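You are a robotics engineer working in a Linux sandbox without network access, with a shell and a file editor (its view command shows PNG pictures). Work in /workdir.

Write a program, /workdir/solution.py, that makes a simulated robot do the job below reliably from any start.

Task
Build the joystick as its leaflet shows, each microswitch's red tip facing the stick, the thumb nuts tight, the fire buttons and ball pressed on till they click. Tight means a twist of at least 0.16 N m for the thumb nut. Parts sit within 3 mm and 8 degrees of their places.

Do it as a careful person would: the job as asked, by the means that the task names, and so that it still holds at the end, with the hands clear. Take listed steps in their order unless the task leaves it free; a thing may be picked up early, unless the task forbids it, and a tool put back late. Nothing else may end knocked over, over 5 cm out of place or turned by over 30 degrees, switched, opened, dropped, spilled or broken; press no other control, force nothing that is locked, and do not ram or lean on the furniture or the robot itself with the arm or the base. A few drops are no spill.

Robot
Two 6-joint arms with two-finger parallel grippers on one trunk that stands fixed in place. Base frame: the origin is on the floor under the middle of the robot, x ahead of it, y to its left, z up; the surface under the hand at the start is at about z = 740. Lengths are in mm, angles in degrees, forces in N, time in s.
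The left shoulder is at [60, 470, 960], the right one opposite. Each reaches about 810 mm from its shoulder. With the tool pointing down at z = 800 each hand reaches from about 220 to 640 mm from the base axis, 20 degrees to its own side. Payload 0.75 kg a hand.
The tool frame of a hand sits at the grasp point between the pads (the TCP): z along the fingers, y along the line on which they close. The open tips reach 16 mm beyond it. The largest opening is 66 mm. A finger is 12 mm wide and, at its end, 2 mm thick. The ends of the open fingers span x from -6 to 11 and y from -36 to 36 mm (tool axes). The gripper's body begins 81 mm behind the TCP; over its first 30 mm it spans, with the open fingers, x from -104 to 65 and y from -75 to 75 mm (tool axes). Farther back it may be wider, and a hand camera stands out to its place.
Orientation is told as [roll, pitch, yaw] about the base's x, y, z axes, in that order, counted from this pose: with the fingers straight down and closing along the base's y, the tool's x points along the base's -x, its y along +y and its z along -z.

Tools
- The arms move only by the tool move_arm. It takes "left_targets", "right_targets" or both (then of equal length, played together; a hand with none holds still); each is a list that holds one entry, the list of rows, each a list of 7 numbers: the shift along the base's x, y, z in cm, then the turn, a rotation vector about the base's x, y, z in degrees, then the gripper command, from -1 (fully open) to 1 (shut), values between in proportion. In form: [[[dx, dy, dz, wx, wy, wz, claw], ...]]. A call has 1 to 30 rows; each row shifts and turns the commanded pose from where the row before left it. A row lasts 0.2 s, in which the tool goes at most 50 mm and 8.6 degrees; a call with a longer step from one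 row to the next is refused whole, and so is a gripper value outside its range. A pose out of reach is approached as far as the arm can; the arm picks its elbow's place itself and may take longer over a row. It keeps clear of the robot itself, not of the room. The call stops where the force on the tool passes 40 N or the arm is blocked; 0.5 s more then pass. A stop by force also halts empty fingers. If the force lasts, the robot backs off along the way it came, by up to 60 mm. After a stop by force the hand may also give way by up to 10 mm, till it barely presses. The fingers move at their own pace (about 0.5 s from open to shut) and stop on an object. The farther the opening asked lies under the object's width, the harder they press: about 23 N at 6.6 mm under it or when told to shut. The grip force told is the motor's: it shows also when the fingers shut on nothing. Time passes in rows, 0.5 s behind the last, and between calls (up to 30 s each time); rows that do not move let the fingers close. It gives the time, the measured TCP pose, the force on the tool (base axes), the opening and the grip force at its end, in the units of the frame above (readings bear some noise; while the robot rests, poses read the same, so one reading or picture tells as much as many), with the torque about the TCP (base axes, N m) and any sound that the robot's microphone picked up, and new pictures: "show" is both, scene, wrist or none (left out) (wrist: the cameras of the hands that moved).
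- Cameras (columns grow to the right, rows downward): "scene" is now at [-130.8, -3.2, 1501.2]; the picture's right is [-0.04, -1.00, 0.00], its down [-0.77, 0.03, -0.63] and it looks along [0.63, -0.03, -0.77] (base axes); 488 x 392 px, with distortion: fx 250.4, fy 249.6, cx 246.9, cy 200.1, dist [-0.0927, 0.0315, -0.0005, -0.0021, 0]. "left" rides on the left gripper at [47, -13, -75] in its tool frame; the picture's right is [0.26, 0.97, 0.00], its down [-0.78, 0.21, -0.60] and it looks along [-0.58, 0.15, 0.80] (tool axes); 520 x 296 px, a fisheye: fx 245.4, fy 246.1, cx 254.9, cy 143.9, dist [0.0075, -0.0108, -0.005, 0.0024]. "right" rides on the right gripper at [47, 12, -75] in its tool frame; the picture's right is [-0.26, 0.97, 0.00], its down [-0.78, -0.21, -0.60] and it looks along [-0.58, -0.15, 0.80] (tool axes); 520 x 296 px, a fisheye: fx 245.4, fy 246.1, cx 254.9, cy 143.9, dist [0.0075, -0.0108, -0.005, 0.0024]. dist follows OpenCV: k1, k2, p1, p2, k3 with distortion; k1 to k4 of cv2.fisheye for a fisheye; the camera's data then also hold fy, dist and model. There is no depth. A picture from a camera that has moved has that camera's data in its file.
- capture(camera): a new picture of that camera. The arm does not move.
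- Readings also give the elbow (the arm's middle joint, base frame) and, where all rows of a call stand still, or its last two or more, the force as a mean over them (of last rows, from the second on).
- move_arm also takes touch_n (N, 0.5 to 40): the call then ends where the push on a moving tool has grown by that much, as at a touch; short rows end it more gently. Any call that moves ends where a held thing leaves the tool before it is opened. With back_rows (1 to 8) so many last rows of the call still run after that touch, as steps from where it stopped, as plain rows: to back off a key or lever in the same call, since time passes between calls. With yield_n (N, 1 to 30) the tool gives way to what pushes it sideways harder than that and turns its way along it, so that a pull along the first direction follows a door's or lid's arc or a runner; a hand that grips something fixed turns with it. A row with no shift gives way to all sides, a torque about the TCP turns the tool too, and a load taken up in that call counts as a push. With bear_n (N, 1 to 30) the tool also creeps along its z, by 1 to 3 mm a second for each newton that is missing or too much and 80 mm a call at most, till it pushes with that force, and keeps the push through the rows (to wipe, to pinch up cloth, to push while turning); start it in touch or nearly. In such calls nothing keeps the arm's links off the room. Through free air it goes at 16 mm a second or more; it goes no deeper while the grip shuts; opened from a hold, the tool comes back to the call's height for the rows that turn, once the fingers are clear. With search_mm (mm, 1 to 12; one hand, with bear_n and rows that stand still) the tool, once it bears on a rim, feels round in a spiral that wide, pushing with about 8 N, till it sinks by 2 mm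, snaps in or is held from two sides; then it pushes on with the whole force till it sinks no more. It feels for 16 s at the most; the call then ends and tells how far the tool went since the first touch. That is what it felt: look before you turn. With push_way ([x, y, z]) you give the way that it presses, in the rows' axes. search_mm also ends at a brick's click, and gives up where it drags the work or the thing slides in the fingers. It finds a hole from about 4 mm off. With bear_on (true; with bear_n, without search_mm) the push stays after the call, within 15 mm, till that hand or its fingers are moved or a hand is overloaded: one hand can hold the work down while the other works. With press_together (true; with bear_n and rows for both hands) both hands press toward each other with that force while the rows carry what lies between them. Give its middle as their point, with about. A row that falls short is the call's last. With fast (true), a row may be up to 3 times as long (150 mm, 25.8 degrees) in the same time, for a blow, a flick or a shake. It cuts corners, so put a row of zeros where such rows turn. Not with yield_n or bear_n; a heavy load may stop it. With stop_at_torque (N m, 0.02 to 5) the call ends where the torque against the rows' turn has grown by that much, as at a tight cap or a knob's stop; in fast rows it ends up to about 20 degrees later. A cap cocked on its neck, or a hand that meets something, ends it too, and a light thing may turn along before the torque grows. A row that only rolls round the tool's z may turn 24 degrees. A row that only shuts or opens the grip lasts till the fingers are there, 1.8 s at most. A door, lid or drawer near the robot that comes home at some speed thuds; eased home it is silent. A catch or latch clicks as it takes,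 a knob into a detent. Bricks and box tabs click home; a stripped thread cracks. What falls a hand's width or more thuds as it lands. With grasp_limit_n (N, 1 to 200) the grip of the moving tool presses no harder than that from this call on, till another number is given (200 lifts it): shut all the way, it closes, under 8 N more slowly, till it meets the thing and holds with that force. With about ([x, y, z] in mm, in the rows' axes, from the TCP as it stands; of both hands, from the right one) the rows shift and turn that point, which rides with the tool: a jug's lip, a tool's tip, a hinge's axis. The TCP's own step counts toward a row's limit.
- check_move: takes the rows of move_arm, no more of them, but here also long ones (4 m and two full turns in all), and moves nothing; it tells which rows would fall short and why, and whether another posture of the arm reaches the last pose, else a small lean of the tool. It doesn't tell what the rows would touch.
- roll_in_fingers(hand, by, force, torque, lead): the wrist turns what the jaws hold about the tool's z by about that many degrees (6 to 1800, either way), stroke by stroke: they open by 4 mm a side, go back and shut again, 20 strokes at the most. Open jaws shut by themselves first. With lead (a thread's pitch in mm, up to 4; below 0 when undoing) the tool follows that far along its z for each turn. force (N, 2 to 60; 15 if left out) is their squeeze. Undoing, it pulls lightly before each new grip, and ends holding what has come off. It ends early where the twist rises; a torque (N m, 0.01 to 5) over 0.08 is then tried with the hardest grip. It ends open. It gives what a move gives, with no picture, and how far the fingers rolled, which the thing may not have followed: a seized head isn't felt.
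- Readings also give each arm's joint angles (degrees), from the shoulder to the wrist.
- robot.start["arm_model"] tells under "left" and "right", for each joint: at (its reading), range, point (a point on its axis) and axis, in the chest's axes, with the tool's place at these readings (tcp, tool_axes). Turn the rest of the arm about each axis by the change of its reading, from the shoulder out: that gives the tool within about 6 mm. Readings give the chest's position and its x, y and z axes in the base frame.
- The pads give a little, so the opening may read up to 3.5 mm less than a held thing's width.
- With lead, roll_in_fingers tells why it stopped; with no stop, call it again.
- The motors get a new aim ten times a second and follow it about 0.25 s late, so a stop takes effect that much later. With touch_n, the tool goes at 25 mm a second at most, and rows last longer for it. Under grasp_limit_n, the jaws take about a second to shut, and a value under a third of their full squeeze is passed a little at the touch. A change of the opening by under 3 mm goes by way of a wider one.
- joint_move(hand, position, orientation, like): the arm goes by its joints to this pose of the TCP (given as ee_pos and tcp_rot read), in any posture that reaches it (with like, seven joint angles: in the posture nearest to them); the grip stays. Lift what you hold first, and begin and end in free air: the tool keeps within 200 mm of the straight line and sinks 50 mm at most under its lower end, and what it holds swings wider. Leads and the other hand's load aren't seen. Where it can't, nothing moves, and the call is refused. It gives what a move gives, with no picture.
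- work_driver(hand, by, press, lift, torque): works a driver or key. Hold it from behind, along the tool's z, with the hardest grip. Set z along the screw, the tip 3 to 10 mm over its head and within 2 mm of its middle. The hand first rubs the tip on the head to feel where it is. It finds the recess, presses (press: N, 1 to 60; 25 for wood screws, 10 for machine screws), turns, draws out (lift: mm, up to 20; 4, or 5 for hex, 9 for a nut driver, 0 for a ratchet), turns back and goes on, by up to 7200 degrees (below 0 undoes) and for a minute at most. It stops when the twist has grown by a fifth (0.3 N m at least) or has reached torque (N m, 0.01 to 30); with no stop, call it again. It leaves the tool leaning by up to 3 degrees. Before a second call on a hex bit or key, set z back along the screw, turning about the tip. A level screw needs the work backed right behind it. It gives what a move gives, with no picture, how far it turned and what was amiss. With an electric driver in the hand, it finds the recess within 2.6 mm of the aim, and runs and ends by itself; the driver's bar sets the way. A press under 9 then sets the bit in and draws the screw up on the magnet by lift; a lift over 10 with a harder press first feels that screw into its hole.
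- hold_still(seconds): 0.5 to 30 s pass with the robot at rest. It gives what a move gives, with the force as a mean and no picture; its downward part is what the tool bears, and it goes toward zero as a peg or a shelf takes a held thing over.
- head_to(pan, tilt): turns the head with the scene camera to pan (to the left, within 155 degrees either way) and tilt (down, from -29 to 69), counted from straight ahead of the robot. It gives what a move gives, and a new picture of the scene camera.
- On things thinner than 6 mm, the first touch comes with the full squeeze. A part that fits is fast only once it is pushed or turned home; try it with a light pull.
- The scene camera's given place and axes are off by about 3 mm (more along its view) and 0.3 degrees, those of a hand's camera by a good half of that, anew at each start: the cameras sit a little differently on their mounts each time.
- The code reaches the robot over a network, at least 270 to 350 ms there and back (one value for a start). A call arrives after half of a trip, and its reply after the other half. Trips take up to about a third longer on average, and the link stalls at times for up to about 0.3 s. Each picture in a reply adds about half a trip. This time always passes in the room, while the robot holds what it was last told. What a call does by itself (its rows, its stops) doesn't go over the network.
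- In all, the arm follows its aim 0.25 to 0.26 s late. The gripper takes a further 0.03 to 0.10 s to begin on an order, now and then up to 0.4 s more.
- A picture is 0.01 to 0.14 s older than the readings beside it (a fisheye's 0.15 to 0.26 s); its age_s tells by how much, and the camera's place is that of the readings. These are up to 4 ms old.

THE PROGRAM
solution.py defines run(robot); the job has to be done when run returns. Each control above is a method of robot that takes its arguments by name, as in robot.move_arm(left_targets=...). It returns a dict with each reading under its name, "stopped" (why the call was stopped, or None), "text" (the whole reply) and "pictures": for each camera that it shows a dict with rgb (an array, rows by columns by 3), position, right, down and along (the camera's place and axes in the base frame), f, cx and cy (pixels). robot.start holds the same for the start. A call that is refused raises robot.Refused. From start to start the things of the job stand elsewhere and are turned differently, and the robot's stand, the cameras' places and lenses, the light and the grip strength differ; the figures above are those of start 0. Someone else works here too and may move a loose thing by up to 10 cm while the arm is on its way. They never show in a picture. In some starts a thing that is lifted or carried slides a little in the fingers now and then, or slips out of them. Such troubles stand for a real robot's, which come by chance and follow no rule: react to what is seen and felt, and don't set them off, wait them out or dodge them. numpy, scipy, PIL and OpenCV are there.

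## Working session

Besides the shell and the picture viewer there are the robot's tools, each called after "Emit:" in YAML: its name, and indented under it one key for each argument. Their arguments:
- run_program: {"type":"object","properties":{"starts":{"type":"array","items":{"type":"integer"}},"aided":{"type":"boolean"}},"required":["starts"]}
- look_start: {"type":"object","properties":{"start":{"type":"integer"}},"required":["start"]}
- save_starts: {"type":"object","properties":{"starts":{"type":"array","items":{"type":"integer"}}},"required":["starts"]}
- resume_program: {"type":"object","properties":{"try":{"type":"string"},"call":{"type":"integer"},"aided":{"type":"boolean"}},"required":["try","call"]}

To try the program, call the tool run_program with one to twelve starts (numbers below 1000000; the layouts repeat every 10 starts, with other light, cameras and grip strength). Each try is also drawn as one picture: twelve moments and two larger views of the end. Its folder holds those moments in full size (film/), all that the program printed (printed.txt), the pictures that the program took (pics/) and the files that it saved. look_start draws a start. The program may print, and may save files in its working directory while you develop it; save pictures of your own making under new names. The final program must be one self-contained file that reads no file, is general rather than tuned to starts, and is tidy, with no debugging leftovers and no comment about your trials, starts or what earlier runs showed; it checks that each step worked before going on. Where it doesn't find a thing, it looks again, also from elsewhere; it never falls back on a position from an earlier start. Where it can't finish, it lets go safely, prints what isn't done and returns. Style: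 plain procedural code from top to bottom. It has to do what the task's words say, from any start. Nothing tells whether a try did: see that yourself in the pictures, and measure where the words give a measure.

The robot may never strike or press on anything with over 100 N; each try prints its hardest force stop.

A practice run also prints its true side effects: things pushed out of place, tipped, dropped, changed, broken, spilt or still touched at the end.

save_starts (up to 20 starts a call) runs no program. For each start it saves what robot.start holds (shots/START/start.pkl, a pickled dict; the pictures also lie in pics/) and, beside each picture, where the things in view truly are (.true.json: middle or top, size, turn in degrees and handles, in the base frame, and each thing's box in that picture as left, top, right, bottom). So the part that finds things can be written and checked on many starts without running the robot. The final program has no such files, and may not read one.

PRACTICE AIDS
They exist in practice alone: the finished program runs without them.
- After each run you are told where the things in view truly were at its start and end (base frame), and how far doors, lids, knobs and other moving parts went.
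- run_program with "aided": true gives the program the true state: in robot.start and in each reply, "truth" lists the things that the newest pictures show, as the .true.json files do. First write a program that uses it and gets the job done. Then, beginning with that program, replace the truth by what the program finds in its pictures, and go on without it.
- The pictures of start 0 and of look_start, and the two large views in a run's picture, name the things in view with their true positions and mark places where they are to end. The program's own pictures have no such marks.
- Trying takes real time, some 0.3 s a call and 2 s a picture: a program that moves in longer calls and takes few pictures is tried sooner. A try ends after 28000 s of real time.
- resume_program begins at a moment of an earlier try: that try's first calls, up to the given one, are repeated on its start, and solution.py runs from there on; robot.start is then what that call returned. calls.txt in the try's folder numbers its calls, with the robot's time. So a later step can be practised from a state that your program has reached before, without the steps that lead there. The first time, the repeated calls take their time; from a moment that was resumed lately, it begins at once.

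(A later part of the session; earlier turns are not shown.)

```bash
cd /workdir && cat src/f_room.py src/e_sight.py
```

```text
# ------------------------------------------------------------------------- the table and moving over it

AREA = ((215.0, -620.0), (520.0, 1240.0))   # corner and size of the part of the table that is searched
KEEP_OUT = [block(40, 0, 145, 700, TABLE, 828, DARK), block(840, 0, 100, 900, TABLE, 1100, DARK)]   # the robot's stand, the leaflets
LOW_THINGS, TALL_THINGS = 34.0, 90.0
known = {}       # poses of the case and of the parts rest
built = []       # kinds and seats of the parts that are in the case
sightings = []   # views of the large things, for calibrating the joints


def is_built(kind):
    return any(kind == other for other, _ in built)


def assembly():
    """The solids of the case and of what is built into it, as far as they can show."""
    solids = SOLIDS["case"] + [s for kind, seat in built for s in moved(SOLIDS[kind], seat)]
    return [s for s in solids if s["z"][1] > 39 or not is_built("cover")]


def bodies(without=None):
    """Solids and poses of everything whose place is known."""
    things = []
    if "case" in known and without != "case":
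        things += [("case", known["case"])] + [(kind, known["case"] @ seat) for kind, seat in built]
    if "rest" in known:
        on_rest = [("gate", known["rest"]), ("shaft", known["rest"] @ SHAFT_ON_REST)]
        things += [("rest", known["rest"])] + [(kind, T) for kind, T in on_rest if kind != without and not now[kind + " taken"]]
    return [(SOLIDS[kind], T) for kind, T in things]


def silhouette(pic, view, points):
    """The cells of a top view that a thing with these outer points covers."""
    eye = pic["pose"][:3, 3]
    shadow = eye[:2] + (points[:, :2] - eye[:2]) * (TABLE + 6 - eye[2]) / (points[:, 2:] - eye[2])
    outline = cv2.convexHull(((shadow - view["corner"]) / view["cell"])[:, ::-1].round().astype(np.int32))
    return cv2.fillConvexPoly(np.zeros(view["seen"].shape, np.uint8), outline, 1)


def map_room():
    now["room"] = np.minimum(cv2.distanceTransform((~now["clutter"]).astype(np.uint8), cv2.DIST_L2, 5), 500) * now["view"]["cell"]


def covered(points, margin):
    """The cells of the head camera's map that lie within a margin of a thing."""
    size = 2 * int(margin / now["view"]["cell"]) + 1
    return cv2.dilate(silhouette(now["scene"], now["view"], points), np.ones((size, size), np.uint8)) > 0


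def explain(points):
    """Take a thing off the map of the clutter, with the slivers that it leaves there."""
    near = covered(points, 10)
    count, patches = cv2.connectedComponents(now["clutter"].astype(np.uint8))
    inside, whole = (np.bincount(cells, minlength=count) for cells in (patches[near], patches.ravel()))
    now["clutter"] &= ~(near | (inside > 0.6 * whole)[patches] & covered(points, 24))
    map_room()


def trim_map(pic, T):
    """Take off the map what a picture from above shows to be bare table about a pose: the head camera cannot see behind things."""
    view = top_view(pic, *AREA, now["view"]["cell"])
    unsure = cv2.dilate((view["masks"]["any"] | ~view["seen"]).astype(np.uint8), np.ones((5, 5), np.uint8)) > 0
    now["clutter"] &= unsure | ~covered(T[None, :3, 3], 90)
    map_room()


def room_at(points, without=None):
    """How far points are from everything but the table top."""
    view = now["view"]
    cells = np.clip(((points[..., :2] - view["corner"]) / view["cell"]).round().astype(int), 0, np.array(view["seen"].shape) - 1)
    top = TABLE + (LOW_THINGS if len(known) == 2 else TALL_THINGS)
    room = np.minimum(np.maximum(now["room"][cells[..., 0], cells[..., 1]], points[..., 2] - top), distance(KEEP_OUT, points))
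    for solids, T in bodies(without):
        near = (np.abs(points - T[:3, 3]) < 150).all(-1)
        room[near] = np.minimum(room[near], distance(solids, apply(inv(T), points[near])))
    return room


def hand_points(width):
    """Points all over a hand whose fingers are that far apart: first those of the blades, then those of the bulky rest."""
    blade = [(x, y, TIP[2] - d) for d in (0, 2, 4, 7, 10, 14, 19, 25, 32, 39, 46)
             for x in np.linspace(-1.1 - 0.3 * d, 9 + 0.2 * d, 5 if d < 20 else 4) for y in (0, 2 + 0.43 * d)]
    blades = np.vstack([(np.array(blade) + (0, width / 2, 0)) * (1, side, 1) for side in (-1, 1)])
    rail = [(x, y, z) for x, z in ((-36, -81), (0, -78), (34, -81), (34, -115), (-36, -115)) for y in np.linspace(-77, 77, 9)]
    cameras = [(x, y, z) for x, z in ((40, -62), (53, -69), (66, -81), (66, -111), (-60, -98), (-82, -98), (-108, -98), (-118, -140))
               for y in (-30, -10, 10, 30)]
    return blades, np.vstack([*finger_points(width, -1)[1:], *finger_points(width, 1)[1:], rail, cameras])


def spread(poses, points):
    return np.einsum("...ij,nj->...ni", poses[..., :3, :3], points) + poses[..., None, :3, 3]


def posture_cost(hand, q):
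    """What speaks against a posture: a stretched elbow, a straight wrist, a joint near its limit."""
    spare = slack(hand, q)
    cost = (np.maximum(45 - q[..., 2], 0) / 12) ** 2 + (np.maximum(30 - q[..., 4], 0) / 9) ** 2 + (np.maximum(4.5 - spare[..., 1], 0) / 2) ** 2
    cost += np.maximum(np.abs(q[..., 3]) - 60, 0) / 40 + np.maximum(np.abs(q[..., 5]) - 150, 0) / 15
    return np.where((spare > (4, 0.3, 4, 4, 4, 3)).all(-1), cost, np.inf)


def pose_costs(hand, poses, width, wanted, least, without=None, extra=0.0):
    """The cost of each tool pose, by posture and by the room that the fingers have; the bulky parts need more."""
    cost = posture_cost(hand, solve(hand, poses)) + extra
    cost[cost > np.sort(cost, axis=None)[:700][-1]] = np.inf
    usable = np.isfinite(cost)
    blades, bulk = (spread(poses[usable], points) for points in hand_points(width))
    room = room_at(blades, without).min(-1, initial=np.inf)
    bulk_room = np.minimum(room_at(bulk, without), bulk[..., 2] - TABLE).min(-1, initial=np.inf)
    cost[usable] += np.where((room < least) | (bulk_room < 3), np.inf,
                             3 * np.maximum((wanted - room) / (wanted - least), 0) ** 2 + (np.maximum(14 - bulk_room, 0) / 6) ** 2)
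    return cost


def lifted(hand, q, height):
    """Joint angles for the same pose higher up, and nearer to the shoulder if need be."""
    T = raised(forward(hand, q), height)
    for _ in range(40):
        if solve(hand, T)[2] > min(q[2], 35) - 3:
            break
        T[:2, 3] += 3 * unit(arms[hand]["shoulder"] - T[:3, 3])[:2]
    return solve(hand, T)


def route(hand, goal, margin):
    """Joint angles that lead to a goal, rising over what is in the way."""
    start, held = joints(hand), arms[hand]["held"]
    points = np.vstack([*hand_points(opening(hand)), *([apply(held["pose"], HULL[held["kind"]])] if held else [])])
    lowest = [spread(forward(hand, q), points)[:, 2].min() for q in (start, goal)]
    for level in np.arange(TABLE + 45, TABLE + 260, 15):
        ups = [[lifted(hand, q, h) for h in np.linspace(0, max(level - low, 0), 2 + int(max(level - low, 0) / 30))]
               for q, low in zip((start, goal), lowest)]
        X = spread(forward(hand, np.linspace(ups[0][-1], ups[1][-1], 30)), points)
        if np.minimum(room_at(X, held and held["kind"]), X[..., 2] - TABLE - 15).min() > margin:
            break
    return ups[0][1:] + ups[1][::-1]


def travel(hand, goal, margin=18.0):
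    """Go to true joint angles. An arm that is stopped tries once more, higher and slower."""
    if not (step_to(hand, route(hand, goal, margin), pace=0.6 if arms[hand]["held"] else 1.0)
            or step_to(hand, route(hand, goal, margin + 15), pace=0.25)):
        raise Trouble(f"the {hand} arm was stopped on its way")


def parking(hand):
    return solve(hand, flat(270, 490 * arms[hand]["side"], 930) @ FINGERS_DOWN)


def park(hand):
    if np.abs(joints(hand) - parking(hand)).max() > 9:
        travel(hand, parking(hand))


def read_table():
    """Map the table by the newest picture of the head camera. What is not where it was is no longer known."""
    now["scene"] = develop("scene")
    now["view"] = view = top_view(now["scene"], *AREA, 2.0)
    now["clutter"] = view["masks"]["any"].copy()
    for kind, T in list(known.items()):
        if now["clutter"][covered(apply(T, HULL[kind]), 0)].mean() < 0.65:
            now[kind + " was"] = known.pop(kind)
    outlines = [apply(T, hull_points(solids)) for solids, T in bodies() + [(KEEP_OUT[:1], np.eye(4))]]
    now["blobs"] = blobs_in(view) + blobs_in(view, np.any([covered(points, 6) for points in outlines], 0))
    for points in outlines:
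        explain(points)


def survey():
    """Take both hands out of the view and map the table."""
    for hand in HANDS:
        park(hand)
    call("capture", camera="scene")
    read_table()


def look_at(hand, point, far=1.0, heading=None):
    """Put the hand's camera where it sees a point steeply from above, between the fingers, and take a picture."""
    out = unit((np.array(point) - arms[hand]["shoulder"]) * (1, 1, 0))
    poses = np.array([frame(point, lean * np.cross(out, UP)) @ flat(0, 0, 0, yaw) @ FINGERS_DOWN @ frame(-far * np.array(spot))
                      for lean in (0, 12, 24, 36) for yaw in range(0, 360, 15) for spot in ((-35, 0, 95), (-85, 0, 100))])
    sight = unit(point - (poses @ arms[hand]["mount"])[:, :3, 3])
    cost = pose_costs(hand, poses, 66, 45, 20) + (np.degrees(np.arccos(-sight[:, 2])) / 25) ** 2
    cost += np.abs(solve(hand, poses) - joints(hand)).max(1) / 120
    if heading is not None:
        cost += np.abs(wrap(np.degrees(np.arctan2(-poses[:, 1, 0], -poses[:, 0, 0])) - heading)) / 10
    if not np.isfinite(cost.min()):
        raise Trouble("a place cannot be looked at")
    arms[hand]["claw"] = arms[hand]["claw"] if arms[hand]["held"] else -1.0
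    travel(hand, solve(hand, poses[cost.argmin()]))
    return snap(hand)


def calibrate():
    """Find the joints' offsets that make all sightings of a thing agree, with the thing level at its height."""
    marks = list(dict.fromkeys(s["mark"] for s in sightings))

    def seen_at(s, offsets):
        return forward(s["hand"], s["joints"] + offsets[HANDS.index(s["hand"])]) @ arms[s["hand"]]["mount"] @ s["seen"]

    def misfit(x):
        offsets, places = x[:12].reshape(2, 6), x[12:].reshape(-1, 3)
        rows = [x[:12] / np.tile([1.5, 2, 2, 2, 2, 4], 2)]
        for s in sightings:
            px, py, yaw = places[marks.index(s["mark"])]
            rows.append(s["weights"] @ six(inv(seen_at(s, offsets)) @ flat(px, py, s["height"], yaw)))
        return np.concatenate(rows)

    offsets = [arms[hand]["offset"] for hand in HANDS]
    first = [seen_at(next(s for s in sightings if s["mark"] == mark), offsets) for mark in marks]
    x = least_squares(misfit, np.concatenate(offsets + [(*T[:2, 3], yaw_of(T)) for T in first]), loss="soft_l1", f_scale=2, max_nfev=30).x
    for hand, offset in zip(HANDS, x[:12].reshape(2, 6)):
        arms[hand]["offset"] = offset
    return seen_at(sightings[-1], x[:12].reshape(2, 6))


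def add_sighting(hand, pic, T, information, mark, height=TABLE):
    """Calibrate with one more view of a thing, and give its pose as it then appears."""
    scatter = np.linalg.inv(information / 9 + 1e-3 * np.eye(6)) + np.diag(np.square([0.7, 0.7, 0.7, 0.15, 0.15, 0.15]))
    sightings.append(dict(hand=hand, joints=pic["joints"], seen=inv(pic["pose"]) @ T, mark=mark, height=height,
                          weights=np.linalg.cholesky(np.linalg.inv(scatter)).T))
    return calibrate()


# --------------------------------------------------------------------------------- finding things

# A finger's outline in the tool frame, y counted from its inner face: back edge, tip, far edge.
FINGER_EDGES = [((14.5, 15.5, -15.5), (8.6, 3.1, 13.9)), ((7.6, 0, 15.85), (0.8, -0.1, 15.65)), ((-2.2, 0.15, 13.4), (-19.3, 4.9, -34.4))]


def finger_points(width, side):
    """Points on the outside of a finger's blade, of its knuckle and of its root."""
    blade = [(x, y, 16 - d) for d in (0, 4, 9, 16, 25, 35, 45, 55, 68)
             for x, y in ((9.5 + 0.2 * d, 0), (8.1 + 0.2 * d, 2 + 0.43 * d), (-1.1 - 0.27 * d, 0), (-1.1 - 0.3 * d, 2 + 0.3 * d))]
    knuckle = [(x, y, z) for x, z in ((17, -36), (25, -41), (28.5, -50), (27, -60), (10, -60)) for y in (1, 14, 28)]
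    root = [(x, y, z) for x, z in ((27, -56), (28, -75), (5, -75), (-20, -60)) for y in (0, 14, 33)]
    return [(np.array(piece, float) + (0, width / 2, 0)) * (1, side, 1) for piece in (blade, knuckle, root)]


def develop(camera):
    """The newest picture of a camera, with its true pose and a mask of what the fingers leave free."""
    pic = dict(now["reply"]["pictures"][camera])
    u, _, v = np.linalg.svd(np.array([pic["right"], pic["down"], pic["along"]], float).T)
    pic["pose"] = frame(pic["position"])
    pic["pose"][:3, :3] = u @ v
    pic["smooth"] = cv2.GaussianBlur(pic["rgb"].astype(np.float32), (0, 0), 0.6)
    free = np.full(pic["rgb"].shape[:2], 255, np.uint8)
    if camera in HANDS:
        mount = arms[camera].setdefault("mount", inv(read_pose(camera)) @ pic["pose"])
        pic["pose"], pic["width"], pic["joints"] = tool(camera) @ mount, opening(camera), read_joints(camera)
        rows, columns = np.indices(free.shape)
        free[np.hypot(columns - pic["cx"], rows - pic["cy"]) > 250] = 0
        for piece in finger_points(pic["width"], -1) + finger_points(pic["width"], 1):
            cv2.fillConvexPoly(free, cv2.convexHull(project(pic, apply(tool(camera), piece)).round().astype(np.int32)), 0)
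    pic["free"] = cv2.erode(free, np.ones((5, 5), np.uint8), borderValue=0)
    return pic


def snap(hand):
    """Let the hand come to rest and take a picture with its camera."""
    call("move_arm", **{hand + "_targets": [[[0, 0, 0, 0, 0, 0, arms[hand]["claw"]]]]}, show="wrist")
    return develop(hand)


def fit_mount(hand, pics):
    """Correct the camera's place on the hand by where the fingers' edges show."""
    points, ways = (np.concatenate(column) for column in zip(*[segment(a, b, 2.0) for a, b in FINGER_EDGES]))
    shift = np.zeros(3)
    for reach in (14, 10, 6, 3, 2, 2):
        rows = []
        for pic in pics:
            T = pic["pose"] @ inv(arms[hand]["mount"])
            for side in (-1, 1):
                X = apply(T, (points + (0, pic["width"] / 2, 0)) * (1, side, 1) - shift)
                uv, across = project(pic, X), normals(pic, X, ways * (-side, -1, -side) @ T[:3, :3].T)
                off, strength = find_edges(pic, uv, across, np.full(X.shape, 0.577), np.zeros(len(X), bool), reach)
                J = np.array([((project(pic, X - 0.05 * axis) - uv) * across).sum(1) / 0.05 for axis in T[:3, :3].T]).T
                rows.append(np.c_[J, off][(strength > 25) & (uv[:, 1] < 290)])
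        rows = np.vstack(rows)
        shift += least_squares(lambda x: np.r_[rows[:, :3] @ x - rows[:, 3], 0.3 * (shift + x)], np.zeros(3),
                               loss="cauchy", f_scale=max(0.5, reach / 5)).x
    arms[hand]["mount"] = frame(shift) @ arms[hand]["mount"]


def top_view(pic, corner, size, cell):
    """A picture laid flat on the table, with masks of what differs from the bare table in brightness, redness or blueness."""
    X, Y = np.indices(np.round(np.array(size) / cell).astype(int)) * cell + np.reshape(corner, (2, 1, 1))
    uv = project(pic, np.stack([X, Y, np.full(X.shape, TABLE + 6)], -1))
    seen = sample(pic["free"], uv) == 255
    if seen.sum() < 100:
        raise Trouble("the place is out of sight")
    r, g, b = np.moveaxis(np.log(sample(pic["smooth"], uv) + 10), -1, 0)
    tone = np.stack([(r + g + b) / 3, r - g, b - g], -1)
    tone -= np.median(tone[seen & (b - r >= np.percentile((b - r)[seen], 60))], 0)
    box = (int(60 / cell) | 1,) * 2
    for limit in (0.3, 0.2):
        bare = (seen & (np.hypot(tone[..., 1], tone[..., 2]) < 0.045) & (np.abs(tone[..., 0]) < limit)).astype(np.float32)
        tone -= cv2.blur(cv2.blur(tone * bare[..., None], box), box) / (cv2.blur(cv2.blur(bare, box), box)[..., None] + 0.02)
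    light, red, blue = np.moveaxis(cv2.GaussianBlur(tone, (0, 0), 1.2 / cell), -1, 0)
    odd = np.hypot(np.hypot(red, blue) / 0.065, light / np.where(light > 0, 0.2, 0.5))
    masks = dict(any=odd > 1, plain=odd > 1.7, dark=(light < -0.45) & (np.hypot(red, blue) < 0.25),
                 vivid=np.hypot(red, blue) > 0.22, yellow=blue + red < -0.5)
    return dict(corner=np.array(corner), cell=cell, seen=seen, tone=tone, masks={name: m & seen for name, m in masks.items()})


def blobs_in(view, hidden=np.False_):
    """The patches of a top view, each with its place, direction and looks."""
    blobs = []
    for mask in (mask & ~hidden for mask in view["masks"].values()):
        contours, nesting = cv2.findContours(mask.astype(np.uint8), cv2.RETR_CCOMP, cv2.CHAIN_APPROX_NONE)
        for i, contour in enumerate(contours):
            if nesting[0, i, 3] >= 0 or not 100 < cv2.contourArea(contour) * view["cell"] ** 2 < 50000:
                continue
            tone = view["tone"][cv2.drawContours(np.zeros(mask.shape, np.uint8), [contour], 0, 1, -1) > 0]
            strength = np.linalg.norm(tone * (0.5, 1, 1), axis=1)
            at, sides, angle = cv2.minAreaRect((contour[:, 0, ::-1] * view["cell"] + view["corner"]).astype(np.float32))
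            looks = np.r_[np.log(np.sort(sides)[::-1] + view["cell"]), np.median(tone[strength >= np.median(strength)], 0)]
            blobs.append(dict(at=np.array(at), yaw=angle + 90 * (sides[1] > sides[0]), looks=looks))
    return blobs


# Length, width, brightness, redness and blueness of each thing in a top view (of the cover: its boss), and how much they vary.
LOOKS = dict(
    case=((198, 124, -0.9, 0.08, -0.04), (0.07, 0.1, 0.25, 0.08, 0.08)),
    cover=((51, 44, -0.95, 0.1, -0.05), (0.14, 0.11, 0.3, 0.06, 0.06)),
    gate=((110, 34, -0.15, 0.28, -1.15), (0.12, 0.3, 0.4, 0.15, 0.25)),
    bush=((28, 24, -0.62, -0.24, 0.33), (0.25, 0.25, 0.3, 0.1, 0.11)),
    switch=((35, 22, -0.58, 0.08, -0.02), (0.15, 0.18, 0.18, 0.05, 0.05)),
    nut=((34, 29, -0.2, 0.16, -0.31), (0.2, 0.15, 0.3, 0.06, 0.09)),
    button=((52, 38, -0.35, 0.62, -0.5), (0.25, 0.2, 0.3, 0.13, 0.16)),
    washer=((39, 38, 0.13, 0.12, -0.11), (0.11, 0.11, 0.13, 0.05, 0.06)),
    ball=((50, 43, -0.62, 1.15, -0.07), (0.2, 0.15, 0.25, 0.25, 0.12)),
)


def unlikeness(kind, blob):
    usual, spread = LOOKS[kind]
    return float(np.square((blob["looks"] - np.r_[np.log(usual[:2]), usual[2:]]) / spread).sum())


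def slide(pic, solids, guess, radius, others):
    """Shift a guess sideways to where its edges match the picture best. Gives the match and the pose."""
    size = max(np.max(s["half"]) for s in solids)
    edges = visible_edges(pic, solids, guess, others, max(1.5, size / 16))
    if edges is None:
        return -1.0, guess
    points, weight, across, change, shiny = edges
    middle, eye = apply(guess, points.mean(0)), pic["pose"][:3, 3]
    reach = radius * pic["f"] / norm(middle - eye)
    shifts = np.mgrid[-reach:reach:1.5, -reach:reach:1.5].reshape(2, -1).T
    shifts = shifts[np.linalg.norm(shifts, axis=1) < reach]
    uv = project(pic, apply(guess, points))[:, None] + shifts
    soft = cv2.GaussianBlur(pic["smooth"], (0, 0), 0.8 if size < 30 else 1.4)
    slope = contrasts(sample(soft, uv + across[:, None]) - sample(soft, uv - across[:, None]), change, shiny)
    votes = np.tanh(slope / np.where(shiny[:, None], 50, 25)) * (sample(pic["free"], uv) == 255)
    match = weight @ votes / (weight.sum() + 10) - 0.08 * (np.linalg.norm(shifts, axis=1) / reach) ** 2
    way = rays(pic, project(pic, middle) + shifts[match.argmax()])[0]
    return match.max(), frame(eye + way * (middle[2] - eye[2]) / way[2] - middle) @ guess


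def locate(pic, solids, guesses, radius, doubt, others=()):
    """Like fit, for a thing that lies within a radius of one of several guesses."""
    ranked = sorted((slide(pic, solids, T, radius, others) for T in guesses), key=lambda found: -found[0])
    return max((fit(pic, solids, T, doubt, (7, 5, 3, 2, 2), others) for _, T in ranked[:3]), key=lambda found: found[1])
```

```bash
cd /workdir && cat dev/x2.py && cat dev/e51.py && cat dev/sum.sh dev/lg.sh dev/sub.py && cat src/c_edge.py
```

```text
PATIENCE = 4
def _tool_axes(hand, e): return (inv(tool(hand))[:3, :3] @ known['case'][:3, :3] @ (e*(1, 1, 0)))[:2]
def _cp(prefix): checkpoint('%s_%d' % (prefix, D['n']))
def _tr(kind, seat): 
    c = true_of('case'); t = true_of(kind, (known['case'] @ seat)[:3, 3]) if 'case' in known else []
    if not (c and t): return t, c
    return 'true', (inv(flat(*c[0][0][:2], 740, c[0][1]) @ seat) @ np.r_[t[0][0], 1])[:3], 'yaw %.0f' % wrap(t[0][1] - c[0][1] - yaw_of(seat)), 'tilt', t[0][2], 'case', c[0][0][:2], c[0][1]
_wrap('enter', lambda h, s: (D.update(seat=s), log('ENTER', arms[h]['held']['kind'], h, pose6(s), 'err', part_error(h, s), 'in hand', arms[h]['held']['pose'][:3, 3], 'q', joints(h).round())), lambda r, h, s: (D.pop('seat'), log('IN', part_error(h, s))))
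_wrap('put_in', lambda h: _cp('put_' + arms[h]['held']['kind']))
_wrap('bring_home', lambda h: _cp('home_' + built[-1][0]), lambda r, h: (log('DONE', built[-1][0]), _cp('done_' + built[-1][0])))
_wrap('get_ready', None, lambda r: (log('CASE', r, pose6(known['case']) if 'case' in known else None, true_of('case')), _cp('ready' if r else 'case')))
_wrap('lose_thing', lambda h: (log('LOST', arms[h]['held']['kind'], 'at', (tool(h) @ arms[h]['held']['pose'])[:3, 3]), D.update(lost=arms[h]['held']['kind'])))
_wrap('read_table', None, lambda r: 'lost' in D and log('LANDED', true_of(D.pop('lost'))))
_wrap('let_go', lambda h, *a: D.update(n0=D['n']), lambda r, h, *a: D['n'] - D['n0'] > 4 and log('WEDGED', D['n'] - D['n0']))
_wrap('line_up', lambda h, g: D.update(n0=D['n']), lambda r, h, g: log('  lined', part_error(h, D['seat']), D['n']-D['n0']))
_wrap('see_fitted', None, lambda r, h: log('FITTED', built[-1][0], None if r is None else six(r), *_tr(*built[-1])))
_wrap('bear', None, lambda r, h, f: log('BEAR', f, force(h), apply(inv(known['case']) @ tool(h), TIP), 'clicks', now['clicks']))
_wrap('feel_floor', lambda h, s: D.update(z0=known['case'][2, 3]), lambda r, h, s: log('  floor shift', known['case'][2, 3] - D['z0']))
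_wrap('tamp', lambda h, p: log('TAMP'))
_wrap('take_back', lambda h, p: log('TAKE BACK'))
_wrap('rub', lambda h, s, r, p: log('  rub', r))
_wrap('drag_case', lambda p: log('DRAG', p['hand'], pose6(known['case']), pose6(p['poses'][-1])), lambda r, p: log(' dragged'))
_wrap('grip_nut', None, lambda r, h, s, *a: log('NUT', r, opening(h), *_tr('nut', s)))
_wrap('roll', lambda h, *a, **k: D.update(r0=read_joints(h)[5]), lambda r, h, a, *x, **k: log(' roll', a, k, 'ran' if r else 'STOP', read_joints(h)[5] - D['r0'], opening(h), now['reply'][h + '_grip_force']))
_wrap('recover', lambda t: (D.pop('seat', 0), log('TROUBLE', t, '@', ' < '.join(f.name for f in traceback.extract_tb(t.__traceback__)[::-1] if f.name != 'g'))))
_wrap('examine', None, lambda r, h, k, g, *a, **x: log(' examine', h, k, pose6(g), None if r is None else pose6(r), true_of(k, g[:3, 3])))
_step_to = step_to
def step_to(hand, path, free=True, **k):
    r = _step_to(hand, path, free, **k)
    if not free and 'seat' in D and arms[hand]['held'] and 'case' in known: log('   at', part_error(hand, D['seat']), 'F', force(hand).round())
    return r
_run = run
def run(robot):
    try: _run(robot)
    except Exception: log(traceback.format_exc())
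    log('END', [k for k, _ in built])
_see_held = see_held
_line_up = line_up
def see_held(hand, pic):
    _see_held(hand, pic); h = arms[hand]['held']; T = tool(hand) @ h['pose']
    log('HELD p%d' % pic['id'], h['kind'], 'tilt', tilt_of(T), 'foot', h['pose'][:3, 3], 'true', true_of(h['kind'], T[:3, 3]))
def line_up(hand, goal):
    h = arms[hand]['held']; h['n'] = h.get('n', 0) + 1
    if h['kind'] == 'button' and h['n'] == 1:
        rng = np.random.default_rng(int(now['reply']['time_s'] * 10))
        d = unit(tool(hand)[:2, 0]) * rng.choice([-1, 1]) * rng.uniform(2.2, 3.6); log('INJECT', d)
        known['case'] = flat(*d) @ known['case']; goal = flat(*d) @ goal
    _line_up(hand, goal)
_wrap('find_flange', lambda h, w: D.update(z0=apply(tool(h), TIP)[2]), lambda r, h, w: log('FLANGE went', D['z0'] - apply(tool(h), TIP)[2], 'at', apply(tool(h), TIP)[2] - TABLE, opening(h), force(h)))
def run(robot):
    try:
        wake_up(robot); persist(get_ready)
        persist(build_in, 'cover'); persist(build_in, 'button')
        stand_clear()
    except Exception: log(traceback.format_exc())
    log('END', [k for k, _ in built])
#!/bin/bash
# sum.sh RUN : one line per start
cd /workdir; for d in runs/$1_*; do echo "$(basename $d): $(grep -E 'DONE|CASE True' $d/log.txt | sed -E 's/.*DONE //;s/.*CASE True.*/case/' | cut -c1-3 | tr '\n' ' ') | $(tail -1 $d/log.txt | cut -d' ' -f1,2) $(tail -1 $d/printed.txt | cut -c1-100)"; grep -E "TROUBLE|LANDED|WEDGED|TAKE BACK|Error|heard: [^s]" $d/log.txt | sed 's/ < build_in < persist//' | cut -c1-150 | sed 's/^/     /' | head -${2:-6}; done
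#!/bin/bash
# lg.sh RUNPREFIX [from-call] [to-call]: log with only the best fit of each picture and kind
python3 - "$@" <<'P'
import sys,glob,re
d=sorted(glob.glob('/workdir/runs/'+sys.argv[1]+'*'))[0]; a=int(sys.argv[2]) if len(sys.argv)>2 else 0; b=int(sys.argv[3]) if len(sys.argv)>3 else 1e9
out=[]; n=0
for l in open(d+'/log.txt'):
    m=re.match(r'\[(\d+) ',l)
    if m: n=int(m.group(1))
    if not a<=n<=b: continue
    l=re.sub(r' +',' ',l.rstrip()).replace('[ ','[').replace(' ]',']').replace('-0. ','0 ').replace('. ',' ').replace('.]',']'); f=re.search(r'fit (p\d+ \w+) q ([\d.]+)',l)
    if f and out and f.group(1)+' ' in out[-1]:
        if float(f.group(2))>float(re.search(r' q ([\d.]+)',out[-1]).group(1)): out[-1]=l
    else: out.append(l)
print('\n'.join(x[:230] for x in out))
P
def sub(f,a,b,n=1):
    f='/workdir/'+f; s=open(f).read(); assert a in s,(f,a); open(f,'w').write(s.replace(a,b) if n==0 else s.replace(a,b,n))
def between(f,a,b,new):
    f='/workdir/'+f; s=open(f).read(); i=s.index(a); j=s.index(b,i) if b else len(s); open(f,'w').write(s[:i]+new+s[j:])
# ------------------------------------------------------------------------- cameras and edge fitting

TABLE_COLOUR = (135, 155, 168)
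BLACK, DARK, GREY, CREAM = (52, 50, 52), (15, 15, 15), (85, 82, 83), (205, 195, 175)
STEEL, SHINY, PLATE, BRASS = (170, 170, 170), (141, 140, 139), (125, 122, 128), (150, 140, 90)
RED, ORANGE, YELLOW, WOOD, BLUE = (200, 50, 45), (225, 110, 45), (220, 180, 35), (175, 135, 80), (50, 90, 160)


def project(pic, points):
    """Pixels of points in the base frame."""
    x, y, z = np.moveaxis(apply(inv(pic["pose"]), points), -1, 0)
    k = pic["dist"]
    if pic["model"] == "fisheye":
        r = np.hypot(x, y) + 1e-9
        t = np.minimum(np.arctan2(r, z), 1.5)
        s = t * (1 + k[0] * t**2 + k[1] * t**4 + k[2] * t**6 + k[3] * t**8) / r
        u, v = s * x, s * y
    else:
        x, y = x / np.maximum(z, 1), y / np.maximum(z, 1)
        r2 = x * x + y * y
        s = 1 + k[0] * r2 + k[1] * r2**2 + k[4] * r2**3
        u = s * x + 2 * k[2] * x * y + k[3] * (r2 + 2 * x * x)
        v = s * y + k[2] * (r2 + 2 * y * y) + 2 * k[3] * x * y
    return np.stack([pic["f"] * u + pic["cx"], pic["fy"] * v + pic["cy"]], -1)


def rays(pic, pixels):
    """Directions, in the base frame, of the rays through pixels."""
    K = np.array([[pic["f"], 0, pic["cx"]], [0, pic["fy"], pic["cy"]], [0, 0, 1]])
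    undistort = cv2.fisheye.undistortPoints if pic["model"] == "fisheye" else cv2.undistortPoints
    plane = undistort(np.array(pixels, float).reshape(-1, 1, 2), K, np.array(pic["dist"], float)).reshape(-1, 2)
    return unit(np.c_[plane, np.ones(len(plane))]) @ pic["pose"][:3, :3].T


def sample(image, pixels):
    pixels = pixels.astype(np.float32)
    return cv2.remap(image, pixels[..., 0], pixels[..., 1], cv2.INTER_LINEAR)


def block(x, y, half_x, half_y, z0, z1, colour, hole=None, corner=0.5, weight=1.0):
    return dict(form="block", at=np.array([x, y]), half=np.array([half_x, half_y]), z=(z0, z1),
                colour=colour, hole=hole, corner=corner, weight=weight)


def rod(x, y, radius, z0, z1, colour, hole=None, weight=1.0):
    return dict(form="rod", at=np.array([x, y]), half=radius, z=(z0, z1), colour=colour, hole=hole, weight=weight)


def globe(radius, top, colour):
    return dict(rod(0, 0, radius, 0, top, colour), form="globe", middle=np.array([0, 0, top - radius]))


def crossing(offset, way, radius):
    """Where rays enter and leave a circle or a sphere about the origin."""
    a, b = (way * way).sum(1) + 1e-12, way @ offset
    disc = b * b - a * (offset @ offset - radius * radius)
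    root = np.sqrt(np.maximum(disc, 0))
    return np.where(disc > 0, (-b - root) / a, np.inf), np.where(disc > 0, (-b + root) / a, -np.inf)


def side_span(solid, half, eye, way):
    """Where rays enter and leave a solid, its top and bottom left aside."""
    if solid["form"] == "globe":
        return crossing(eye - solid["middle"], way, half)
    offset = eye[:2] - solid["at"]
    if solid["form"] == "rod":
        return crossing(offset, way[:, :2], half)
    t0, t1 = (-np.array(half) - offset) / way[:, :2], (np.array(half) - offset) / way[:, :2]
    return np.minimum(t0, t1).max(1), np.maximum(t0, t1).min(1)


def cast(pic, bodies, pixels):
    """Range and rough colour that a list of (solids, pose) would show at pixels."""
    ways = rays(pic, pixels)
    depth, colour = np.full(len(ways), np.inf), np.tile(np.array(TABLE_COLOUR, float), (len(ways), 1))
    for solids, T in bodies:
        eye, way = apply(inv(T), pic["pose"][:3, 3]), ways @ T[:3, :3] + 1e-12
        for s in solids:
            za, zb = (s["z"][0] - eye[2]) / way[:, 2], (s["z"][1] - eye[2]) / way[:, 2]
            face = np.minimum(za, zb)
            t0, t1 = side_span(s, s["half"], eye, way)
            t0, t1 = np.maximum(t0, face), np.minimum(t1, np.maximum(za, zb))
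            if s["hole"] is not None:
                h0, h1 = side_span(s, s["hole"], eye, way)
                t0 = np.where((h0 < t0) & (t0 < h1), h1, t0)
            hit = (t0 < t1) & (t0 > 0) & (t0 < depth)
            depth[hit] = t0[hit]
            colour[hit] = np.where(t0[hit] == face[hit], 1.0, 0.8 if s["form"] == "globe" else 0.5)[:, None] * s["colour"]
    return depth, colour


def segment(a, b, step):
    a, b = np.array(a, float), np.array(b, float)
    count = max(1, int(norm(b - a) / step))
    return a + (b - a) * ((np.arange(count) + 0.5) / count)[:, None], np.tile(unit(b - a), (count, 1))


def circle(middle, radius, step, u=(1, 0, 0), v=(0, 1, 0)):
    a = np.linspace(0, 2 * np.pi, max(8, int(6.3 * radius / step)), endpoint=False)[:, None]
    return middle + radius * (np.cos(a) * u + np.sin(a) * v), np.cos(a) * v - np.sin(a) * u


def edges_of(solid, eye, step):
    """Runs of points and directions along the edges of a solid, as seen from eye."""
    (x, y), (z0, z1), size = solid["at"], solid["z"], solid["half"]
    if solid["form"] == "globe":
        to_eye = eye - solid["middle"]
        part, u = (size / norm(to_eye)) ** 2, unit(np.cross(to_eye, (1, 0.3, 0)))
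        return [circle(solid["middle"] + part * to_eye, size * np.sqrt(1 - part), step, u, unit(np.cross(to_eye, u)))]
    runs = []
    for half in [size] if solid["hole"] is None else [size, solid["hole"]]:
        for z in (z1, z0) if z1 - z0 > 1.5 else (z1,):
            if solid["form"] == "rod":
                runs.append(circle((x, y, z), half, step))
                continue
            (hx, hy), c = half, solid["corner"]
            for k in (-1, 1):
                runs.append(segment((x - hx + c, y + k * hy, z), (x + hx - c, y + k * hy, z), step))
                runs.append(segment((x + k * hx, y - hy + c, z), (x + k * hx, y + hy - c, z), step))
    if solid["form"] == "rod":
        dx, dy = eye[:2] - (x, y)
        angles = np.arctan2(dy, dx) + np.arccos(min(1.0, size / (np.hypot(dx, dy) + 1e-9))) * np.array([-1, 1])
        sides = size * np.c_[np.cos(angles), np.sin(angles)]
    else:
        sides = size * np.array([(1, 1), (1, -1), (-1, 1), (-1, -1)]) if solid["corner"] < 1 else []
    if z1 - z0 >= 3:
        runs += [segment((x + dx, y + dy, z0 + 0.7), (x + dx, y + dy, z1 - 0.7), step) for dx, dy in sides]
    return runs


def normals(pic, points, ways):
    return unit(project(pic, points + 0.1 * ways) - project(pic, points))[:, ::-1] * (1, -1)


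def visible_edges(pic, solids, T, others, step):
    """Edge points that a picture should show, with their weight, normal and expected change of colour."""
    eye = pic["pose"][:3, 3]
    runs = [(p, d, np.full(len(p), s["weight"])) for s in solids if s["weight"] for p, d in edges_of(s, apply(inv(T), eye), step)]
    points, ways, weight = (np.concatenate(column) for column in zip(*runs))
    keep = sample(pic["free"], project(pic, apply(T, points))[None])[0] == 255
    if keep.sum() < 8:
        return None
    points, ways, weight, X = points[keep], ways[keep], weight[keep], apply(T, points[keep])
    uv, across = project(pic, X), normals(pic, X, ways @ T[:3, :3].T)
    depth, colour = cast(pic, [(solids, T), *others], np.vstack([uv + k * across for k in (-0.2, 0.2, -1.6, 1.6)]))
    depth, colour = depth.reshape(4, -1), colour.reshape(4, -1, 3)
    change, away = colour[1] - colour[0], np.linalg.norm(X - eye, axis=1)
    contrast = np.linalg.norm(change, axis=1)
    grazing = (ways[:, 2] != 0) * 3.0
    seen = (np.abs(depth[:2] - away).min(0) < 0.012 * away + grazing) & (contrast > 25)
    crowded = np.linalg.norm(colour[3] - colour[2] - change, axis=1) > 0.35 * contrast
    shiny = (colour[:2] == SHINY).all(2).any(0) & (colour[:2].mean(2).min(0) > 75)
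    shiny |= np.isclose(unit(colour[:2]) @ unit(np.array(BRASS)), 1).any(0)
    if seen.sum() < 8:
        return None
    return points[seen], (weight * np.where(crowded, 0.25, 1.0))[seen], across[seen], unit(change[seen]), shiny[seen]


def contrasts(steps, change, shiny):
    """How well steps of colour match the expected change; on shiny metal any step does."""
    return np.where(shiny[:, None], np.linalg.norm(steps, axis=2), np.einsum("nsc,nc->ns", steps, change))


def find_edges(pic, uv, across, change, shiny, reach):
    """How far along its normal each expected edge truly lies (pixels), and how strong it is."""
    s = np.arange(-reach - 1, reach + 1.01, 0.5)
    profile = sample(pic["smooth"], uv[:, None] + across[:, None] * s[None, :, None])
    slope = contrasts(profile[:, 2:] - profile[:, :-2], change, shiny)
    peak = (slope[:, 1:-1] >= slope[:, :-2]) & (slope[:, 1:-1] >= slope[:, 2:])
    score = peak * np.sqrt(np.maximum(slope[:, 1:-1], 0)) * np.exp(-0.5 * (s[2:-2] / (0.8 * reach)) ** 2)
    i, n = score.argmax(1) + 1, np.arange(len(uv))
    a, b, c = slope[n, i - 1], slope[n, i], slope[n, i + 1]
    return s[i + 1] + 0.25 * np.clip((a - c) / np.minimum(a - 2 * b + c, -1e-6), -1, 1), np.where(score.max(1) > 0, b, 0)


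def fit(pic, solids, guess, doubt, reaches=(8, 5, 3, 2, 2), others=(), pivot=(0, 0, 0)):
    """Refine a pose by the edges in a picture. Doubt is how far the guess may be off, in its own axes about the pivot.

    Gives the pose, the share of the expected edges that were found, and the information that they carry."""
    T, hinge = guess, frame(pivot)
    step = max(1.0, max(np.max(s["half"]) for s in solids) / 40)
    for reach in reaches:
        edges = visible_edges(pic, solids, T, others, step)
        if edges is None:
            return guess, 0.0, np.zeros((6, 6))
        points, weight, across, change, shiny = edges
        uv = project(pic, apply(T, points))
        shift, strength = find_edges(pic, uv, across, change, shiny, reach)
        nudged = [apply(T @ hinge @ frame(e[:3], e[3:]), points - pivot) for e in 0.05 * np.eye(6)]
        J = ((project(pic, np.array(nudged)) - uv) * across).sum(2).T / 0.05
        off, stiff, x = six(inv(guess @ hinge) @ T @ hinge), np.diag(1 / np.square(doubt)), np.zeros(6)
        trust = weight * np.clip((strength - 3) / 12, 0, 1) / max(0.6, 0.2 * reach) ** 2
        for scale in np.geomspace(reach, max(0.6, 0.18 * reach), 6):
            weighted = J.T * trust / (1 + ((shift - J @ x) / scale) ** 2) ** 2
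            x = np.linalg.solve(weighted @ J + stiff, weighted @ shift - stiff @ off)
        T = T @ hinge @ frame(x[:3], x[3:]) @ inv(hinge)
    return T, (weight * (strength > 5) * (np.abs(shift - J @ x) < 0.9)).sum() / weight.sum(), weighted @ J
```

```bash
cd /workdir && cat dev/dbg.py
```

```text
# ---- development wrapper
import pickle, time, os, traceback
np.set_printoptions(suppress=True, linewidth=200, precision=1)
D = dict(n=0, pics=0, f=open('log.txt', 'w') if os.path.basename(os.getcwd())[:1].isdigit() or True else None)
def log(*a):
    print('[%d %.0f]' % (D['n'], now.get('reply', {}).get('time_s', 0)), *[('%.2f' % x if isinstance(x, (float, np.floating)) else x) for x in a], file=D['f'], flush=True)
def pose6(T): return np.r_[T[:3, 3], tilt_of(T), yaw_of(T)]
_call = call
def call(name, **a):
    r = _call(name, **a); D['n'] += 1
    if r.get('stopped') or name not in ('move_arm', 'capture') or 'out of reach' in r['text'] or 'heard' in r['text'] or 'click' in r['text'] or name == 'x':
        log('  CALL', name, {k: v for k, v in a.items() if 'targets' not in k}, (r.get('stopped') or '')[:90], '|', 'REACH' * ('out of reach' in r['text']), [l for l in r['text'].split('\n') if l.startswith('heard')] or '')
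    return r
_develop = develop
def develop(camera):
    p = _develop(camera); D['pics'] += 1; p['id'] = D['pics']; os.makedirs('dbg', exist_ok=True)
    pickle.dump(dict({k: v for k, v in p.items() if k not in ('smooth',)}, camera=camera, truth=now['reply'].get('truth'), n=D['n'], bodies=bodies(),
                     mount=arms[camera]['mount'] if camera in HANDS else None, held=arms[camera]['held'] if camera in HANDS else None), open('dbg/p%03d.pkl' % p['id'], 'wb'))
    return p
_fit = fit
def fit(pic, solids, guess, doubt, *a, **k):
    t = time.process_time(); out = _fit(pic, solids, guess, doubt, *a, **k); kind = next((n for n, s in SOLIDS.items() if s is solids), 'several')
    log('  fit p%d' % pic['id'], kind, 'q', out[1], pose6(out[0]), 'moved', six(inv(guess) @ out[0]))
    pickle.dump(dict(id=pic['id'], kind=kind, solids=solids, guess=guess, T=out[0], q=out[1], doubt=doubt, a=a, k=k), open('dbg/fits.pkl', 'ab'))
    return out
def checkpoint(name):
    pickle.dump(dict(arms=arms, now={k: v for k, v in now.items() if k != 'robot'}, known=known, built=built, sightings=sightings, n=D['n']), open('cp_%s.pkl' % name, 'wb'))
    log('CHECKPOINT', name)
def restore(robot, path):
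    s = pickle.load(open(path, 'rb')); arms.update(s['arms']); now.update(s['now'], robot=robot, reply=robot.start); known.update(s['known']); built[:] = s['built']; sightings[:] = s['sightings']; D['n'] = s['n']
    now['scene']['id'] = 0; now.setdefault('clicks', 0)
def true_of(name, near=None):
    ts = [t for t in now['reply'].get('truth') or [] if name in t['name']]
    if near is not None: ts = sorted(ts, key=lambda t: norm(np.array(t['centre'][:2]) - near[:2]))[:1]
    return [(t['centre'], t['yaw'], t['tilt']) for t in ts]
def _wrap(name, before=None, after=None):
    f = globals()[name]
    def g(*a, **k):
        if before: before(*a, **k)
        r = f(*a, **k)
        if after: after(r, *a, **k)
        return r
    globals()[name] = g
def _plan(p): return 'none' if 'hand' not in p else '%s %s cost %.1f tilt %.0f at %s q %s' % (p['hand'], p['kind'], p['cost'], 180-tilt_of(p['grip']), pose6(p['at']), solve(p['hand'], p['at'] @ p['grip']).round()) + (' to %s' % pose6(p['to']) if 'to' in p else '')
_wrap("take", lambda p, **k: log("TAKE", _plan(p)), lambda r, p, **k: log(' taken, width', opening(p['hand']), 'force', now['reply'][p['hand']+'_contact_force']))
_wrap('add_sighting', None, lambda r, h, *a, **k: log(' offset', h, arms[h]['offset'], pose6(r)))
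_wrap('lay_down', lambda h, p: log('LAY', pose6(p)))
_wrap('settle', lambda h, g, *a, **k: D.update(e0=apply(tool(h), TIP)-apply(g, TIP), n0=D['n']), lambda r, h, g, *a, **k: log('  settle', D['e0'], '->', apply(tool(h), TIP)-apply(g, TIP), D['n']-D['n0']))
_wrap('survey', lambda: log('SURVEY'))
_drive = drive
def drive(hand, commands, *a, **k):
    c0, q0, t0 = arms[hand]['command'].copy(), read_joints(hand), now['reply']['time_s']; ok = _drive(hand, commands, *a, **k)
    pickle.dump(dict(h=hand, c0=c0, q0=q0, cs=np.array(commands), c1=arms[hand]['command'].copy(), q=read_joints(hand), ok=ok, n=D['n'], t0=t0, t=now['reply']['time_s'], k=k,
                     f=now['reply'][hand+'_contact_force'], held=(arms[hand]['held'] or {}).get('kind')), open('moves.pkl', 'ab'))
    return ok
def force(h): return np.array(now['reply'][h+'_contact_force'])
```

```bash
cd /workdir && grep -hE "LOST|LANDED" -H runs/03[7-9]_*/log.txt runs/04*_*/log.txt | sed -E 's/runs\///; s/\/log.txt//' | cut -c1-230 | head -70; ls runs | tail -60 | tr '\n' ' '
```

```text
038_start13:[480 1243] LOST nut at [ 615.5 -310.4  788.2]
038_start13:[482 1248] LANDED [([275.0, -117.0, 791.0], -6.0, 0), ([663.0, -312.0, 747.0], -133.0, 0)]
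038_start16:[62 175] LOST case at [ 504.7 -213.   785.3]
038_start16:[64 179] LANDED [([489.0, -223.0, 765.0], 24.0, 0)]
043_start17:[883 2158] LOST button at [203.1 -82.2 773.5]
043_start17:[885 2163] LANDED [([227.0, -81.0, 798.0], -110.0, 180), ([253.0, -96.0, 798.0], 154.0, 80)]
044_start25:[242 585] LOST cover at [ 594.7 -101.5  760.4]
044_start25:[245 593] LANDED [([596.0, -119.0, 747.0], -87.0, 0)]
044_start28:[278 673] LOST button at [322.8 -86.6 816.3]
044_start28:[280 677] LANDED [([436.0, -133.0, 754.0], -85.0, 0), ([265.0, -87.0, 781.0], 101.0, 0)]
045_start16:[81 224] LOST case at [ 444.4 -173.2  807.5]
045_start16:[83 229] LANDED [([488.0, -201.0, 765.0], 22.0, 0)]
045_start17:[60 159] LOST case at [442.4 129.9 801.1]
045_start17:[62 165] LANDED [([475.0, 166.0, 765.0], 174.0, 0)]
046_start32:[115 317] LOST case at [282.  -37.5 765.7]
046_start32:[117 322] LANDED [([277.0, -36.0, 765.0], -92.0, 0)]
046_start32:[358 935] LOST nut at [452.4 -76.8 765.5]
046_start32:[360 940] LANDED [([445.0, -12.0, 752.0], 85.0, 90), ([475.0, -145.0, 747.0], -168.0, 0)]
046_start32:[595 1513] LOST nut at [425.6 -44.7 756.6]
046_start32:[597 1518] LANDED [([267.0, -492.0, 920.0], 0.0, 91), ([269.0, -125.0, 791.0], 164.0, 0)]
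046_start33:[532 1311] LOST nut at [ 661.2 -336.   756.5]
046_start33:[535 1320] LANDED [([267.0, -66.0, 791.0], -73.0, 0), ([663.0, -328.0, 747.0], 142.0, 0)]
046_start34:[528 1331] LOST nut at [ 396.2 -306.2  811.5]
046_start34:[530 1334] LANDED [([394.0, -341.0, 747.0], -148.0, 0), ([313.0, 27.0, 791.0], -93.0, 0)]
046_start36:[346 899] LOST cover at [ 633.7 -372.9  764.1]
046_start36:[348 904] LANDED [([620.0, -361.0, 747.0], 106.0, 0)]
038_start14 038_start15 038_start16 038_start17 038_start18 038_start19 038_start24 038_start27 039_start17 040_start17 041_start17 042_start17 043_start10 043_start11 043_start12 043_start16 043_start17 043_start20 043_start21 043_start22 043_start23 043_start25 043_start26 043_start28 044_start11 044_start14 044_start16 044_start17 044_start20 044_start23 044_start25 044_start28 044_start29 044_start3 044_start6 044_start7 045_start0 045_start1 045_start12 045_start16 045_start17 045_start23 045_start25 045_start3 045_start4 045_start5 045_start7 045_start8 046_start30 046_start31 046_start32 046_start33 046_start34 046_start35 046_start36 046_start37 046_start38 046_start39 046_start46 046_start47 
```

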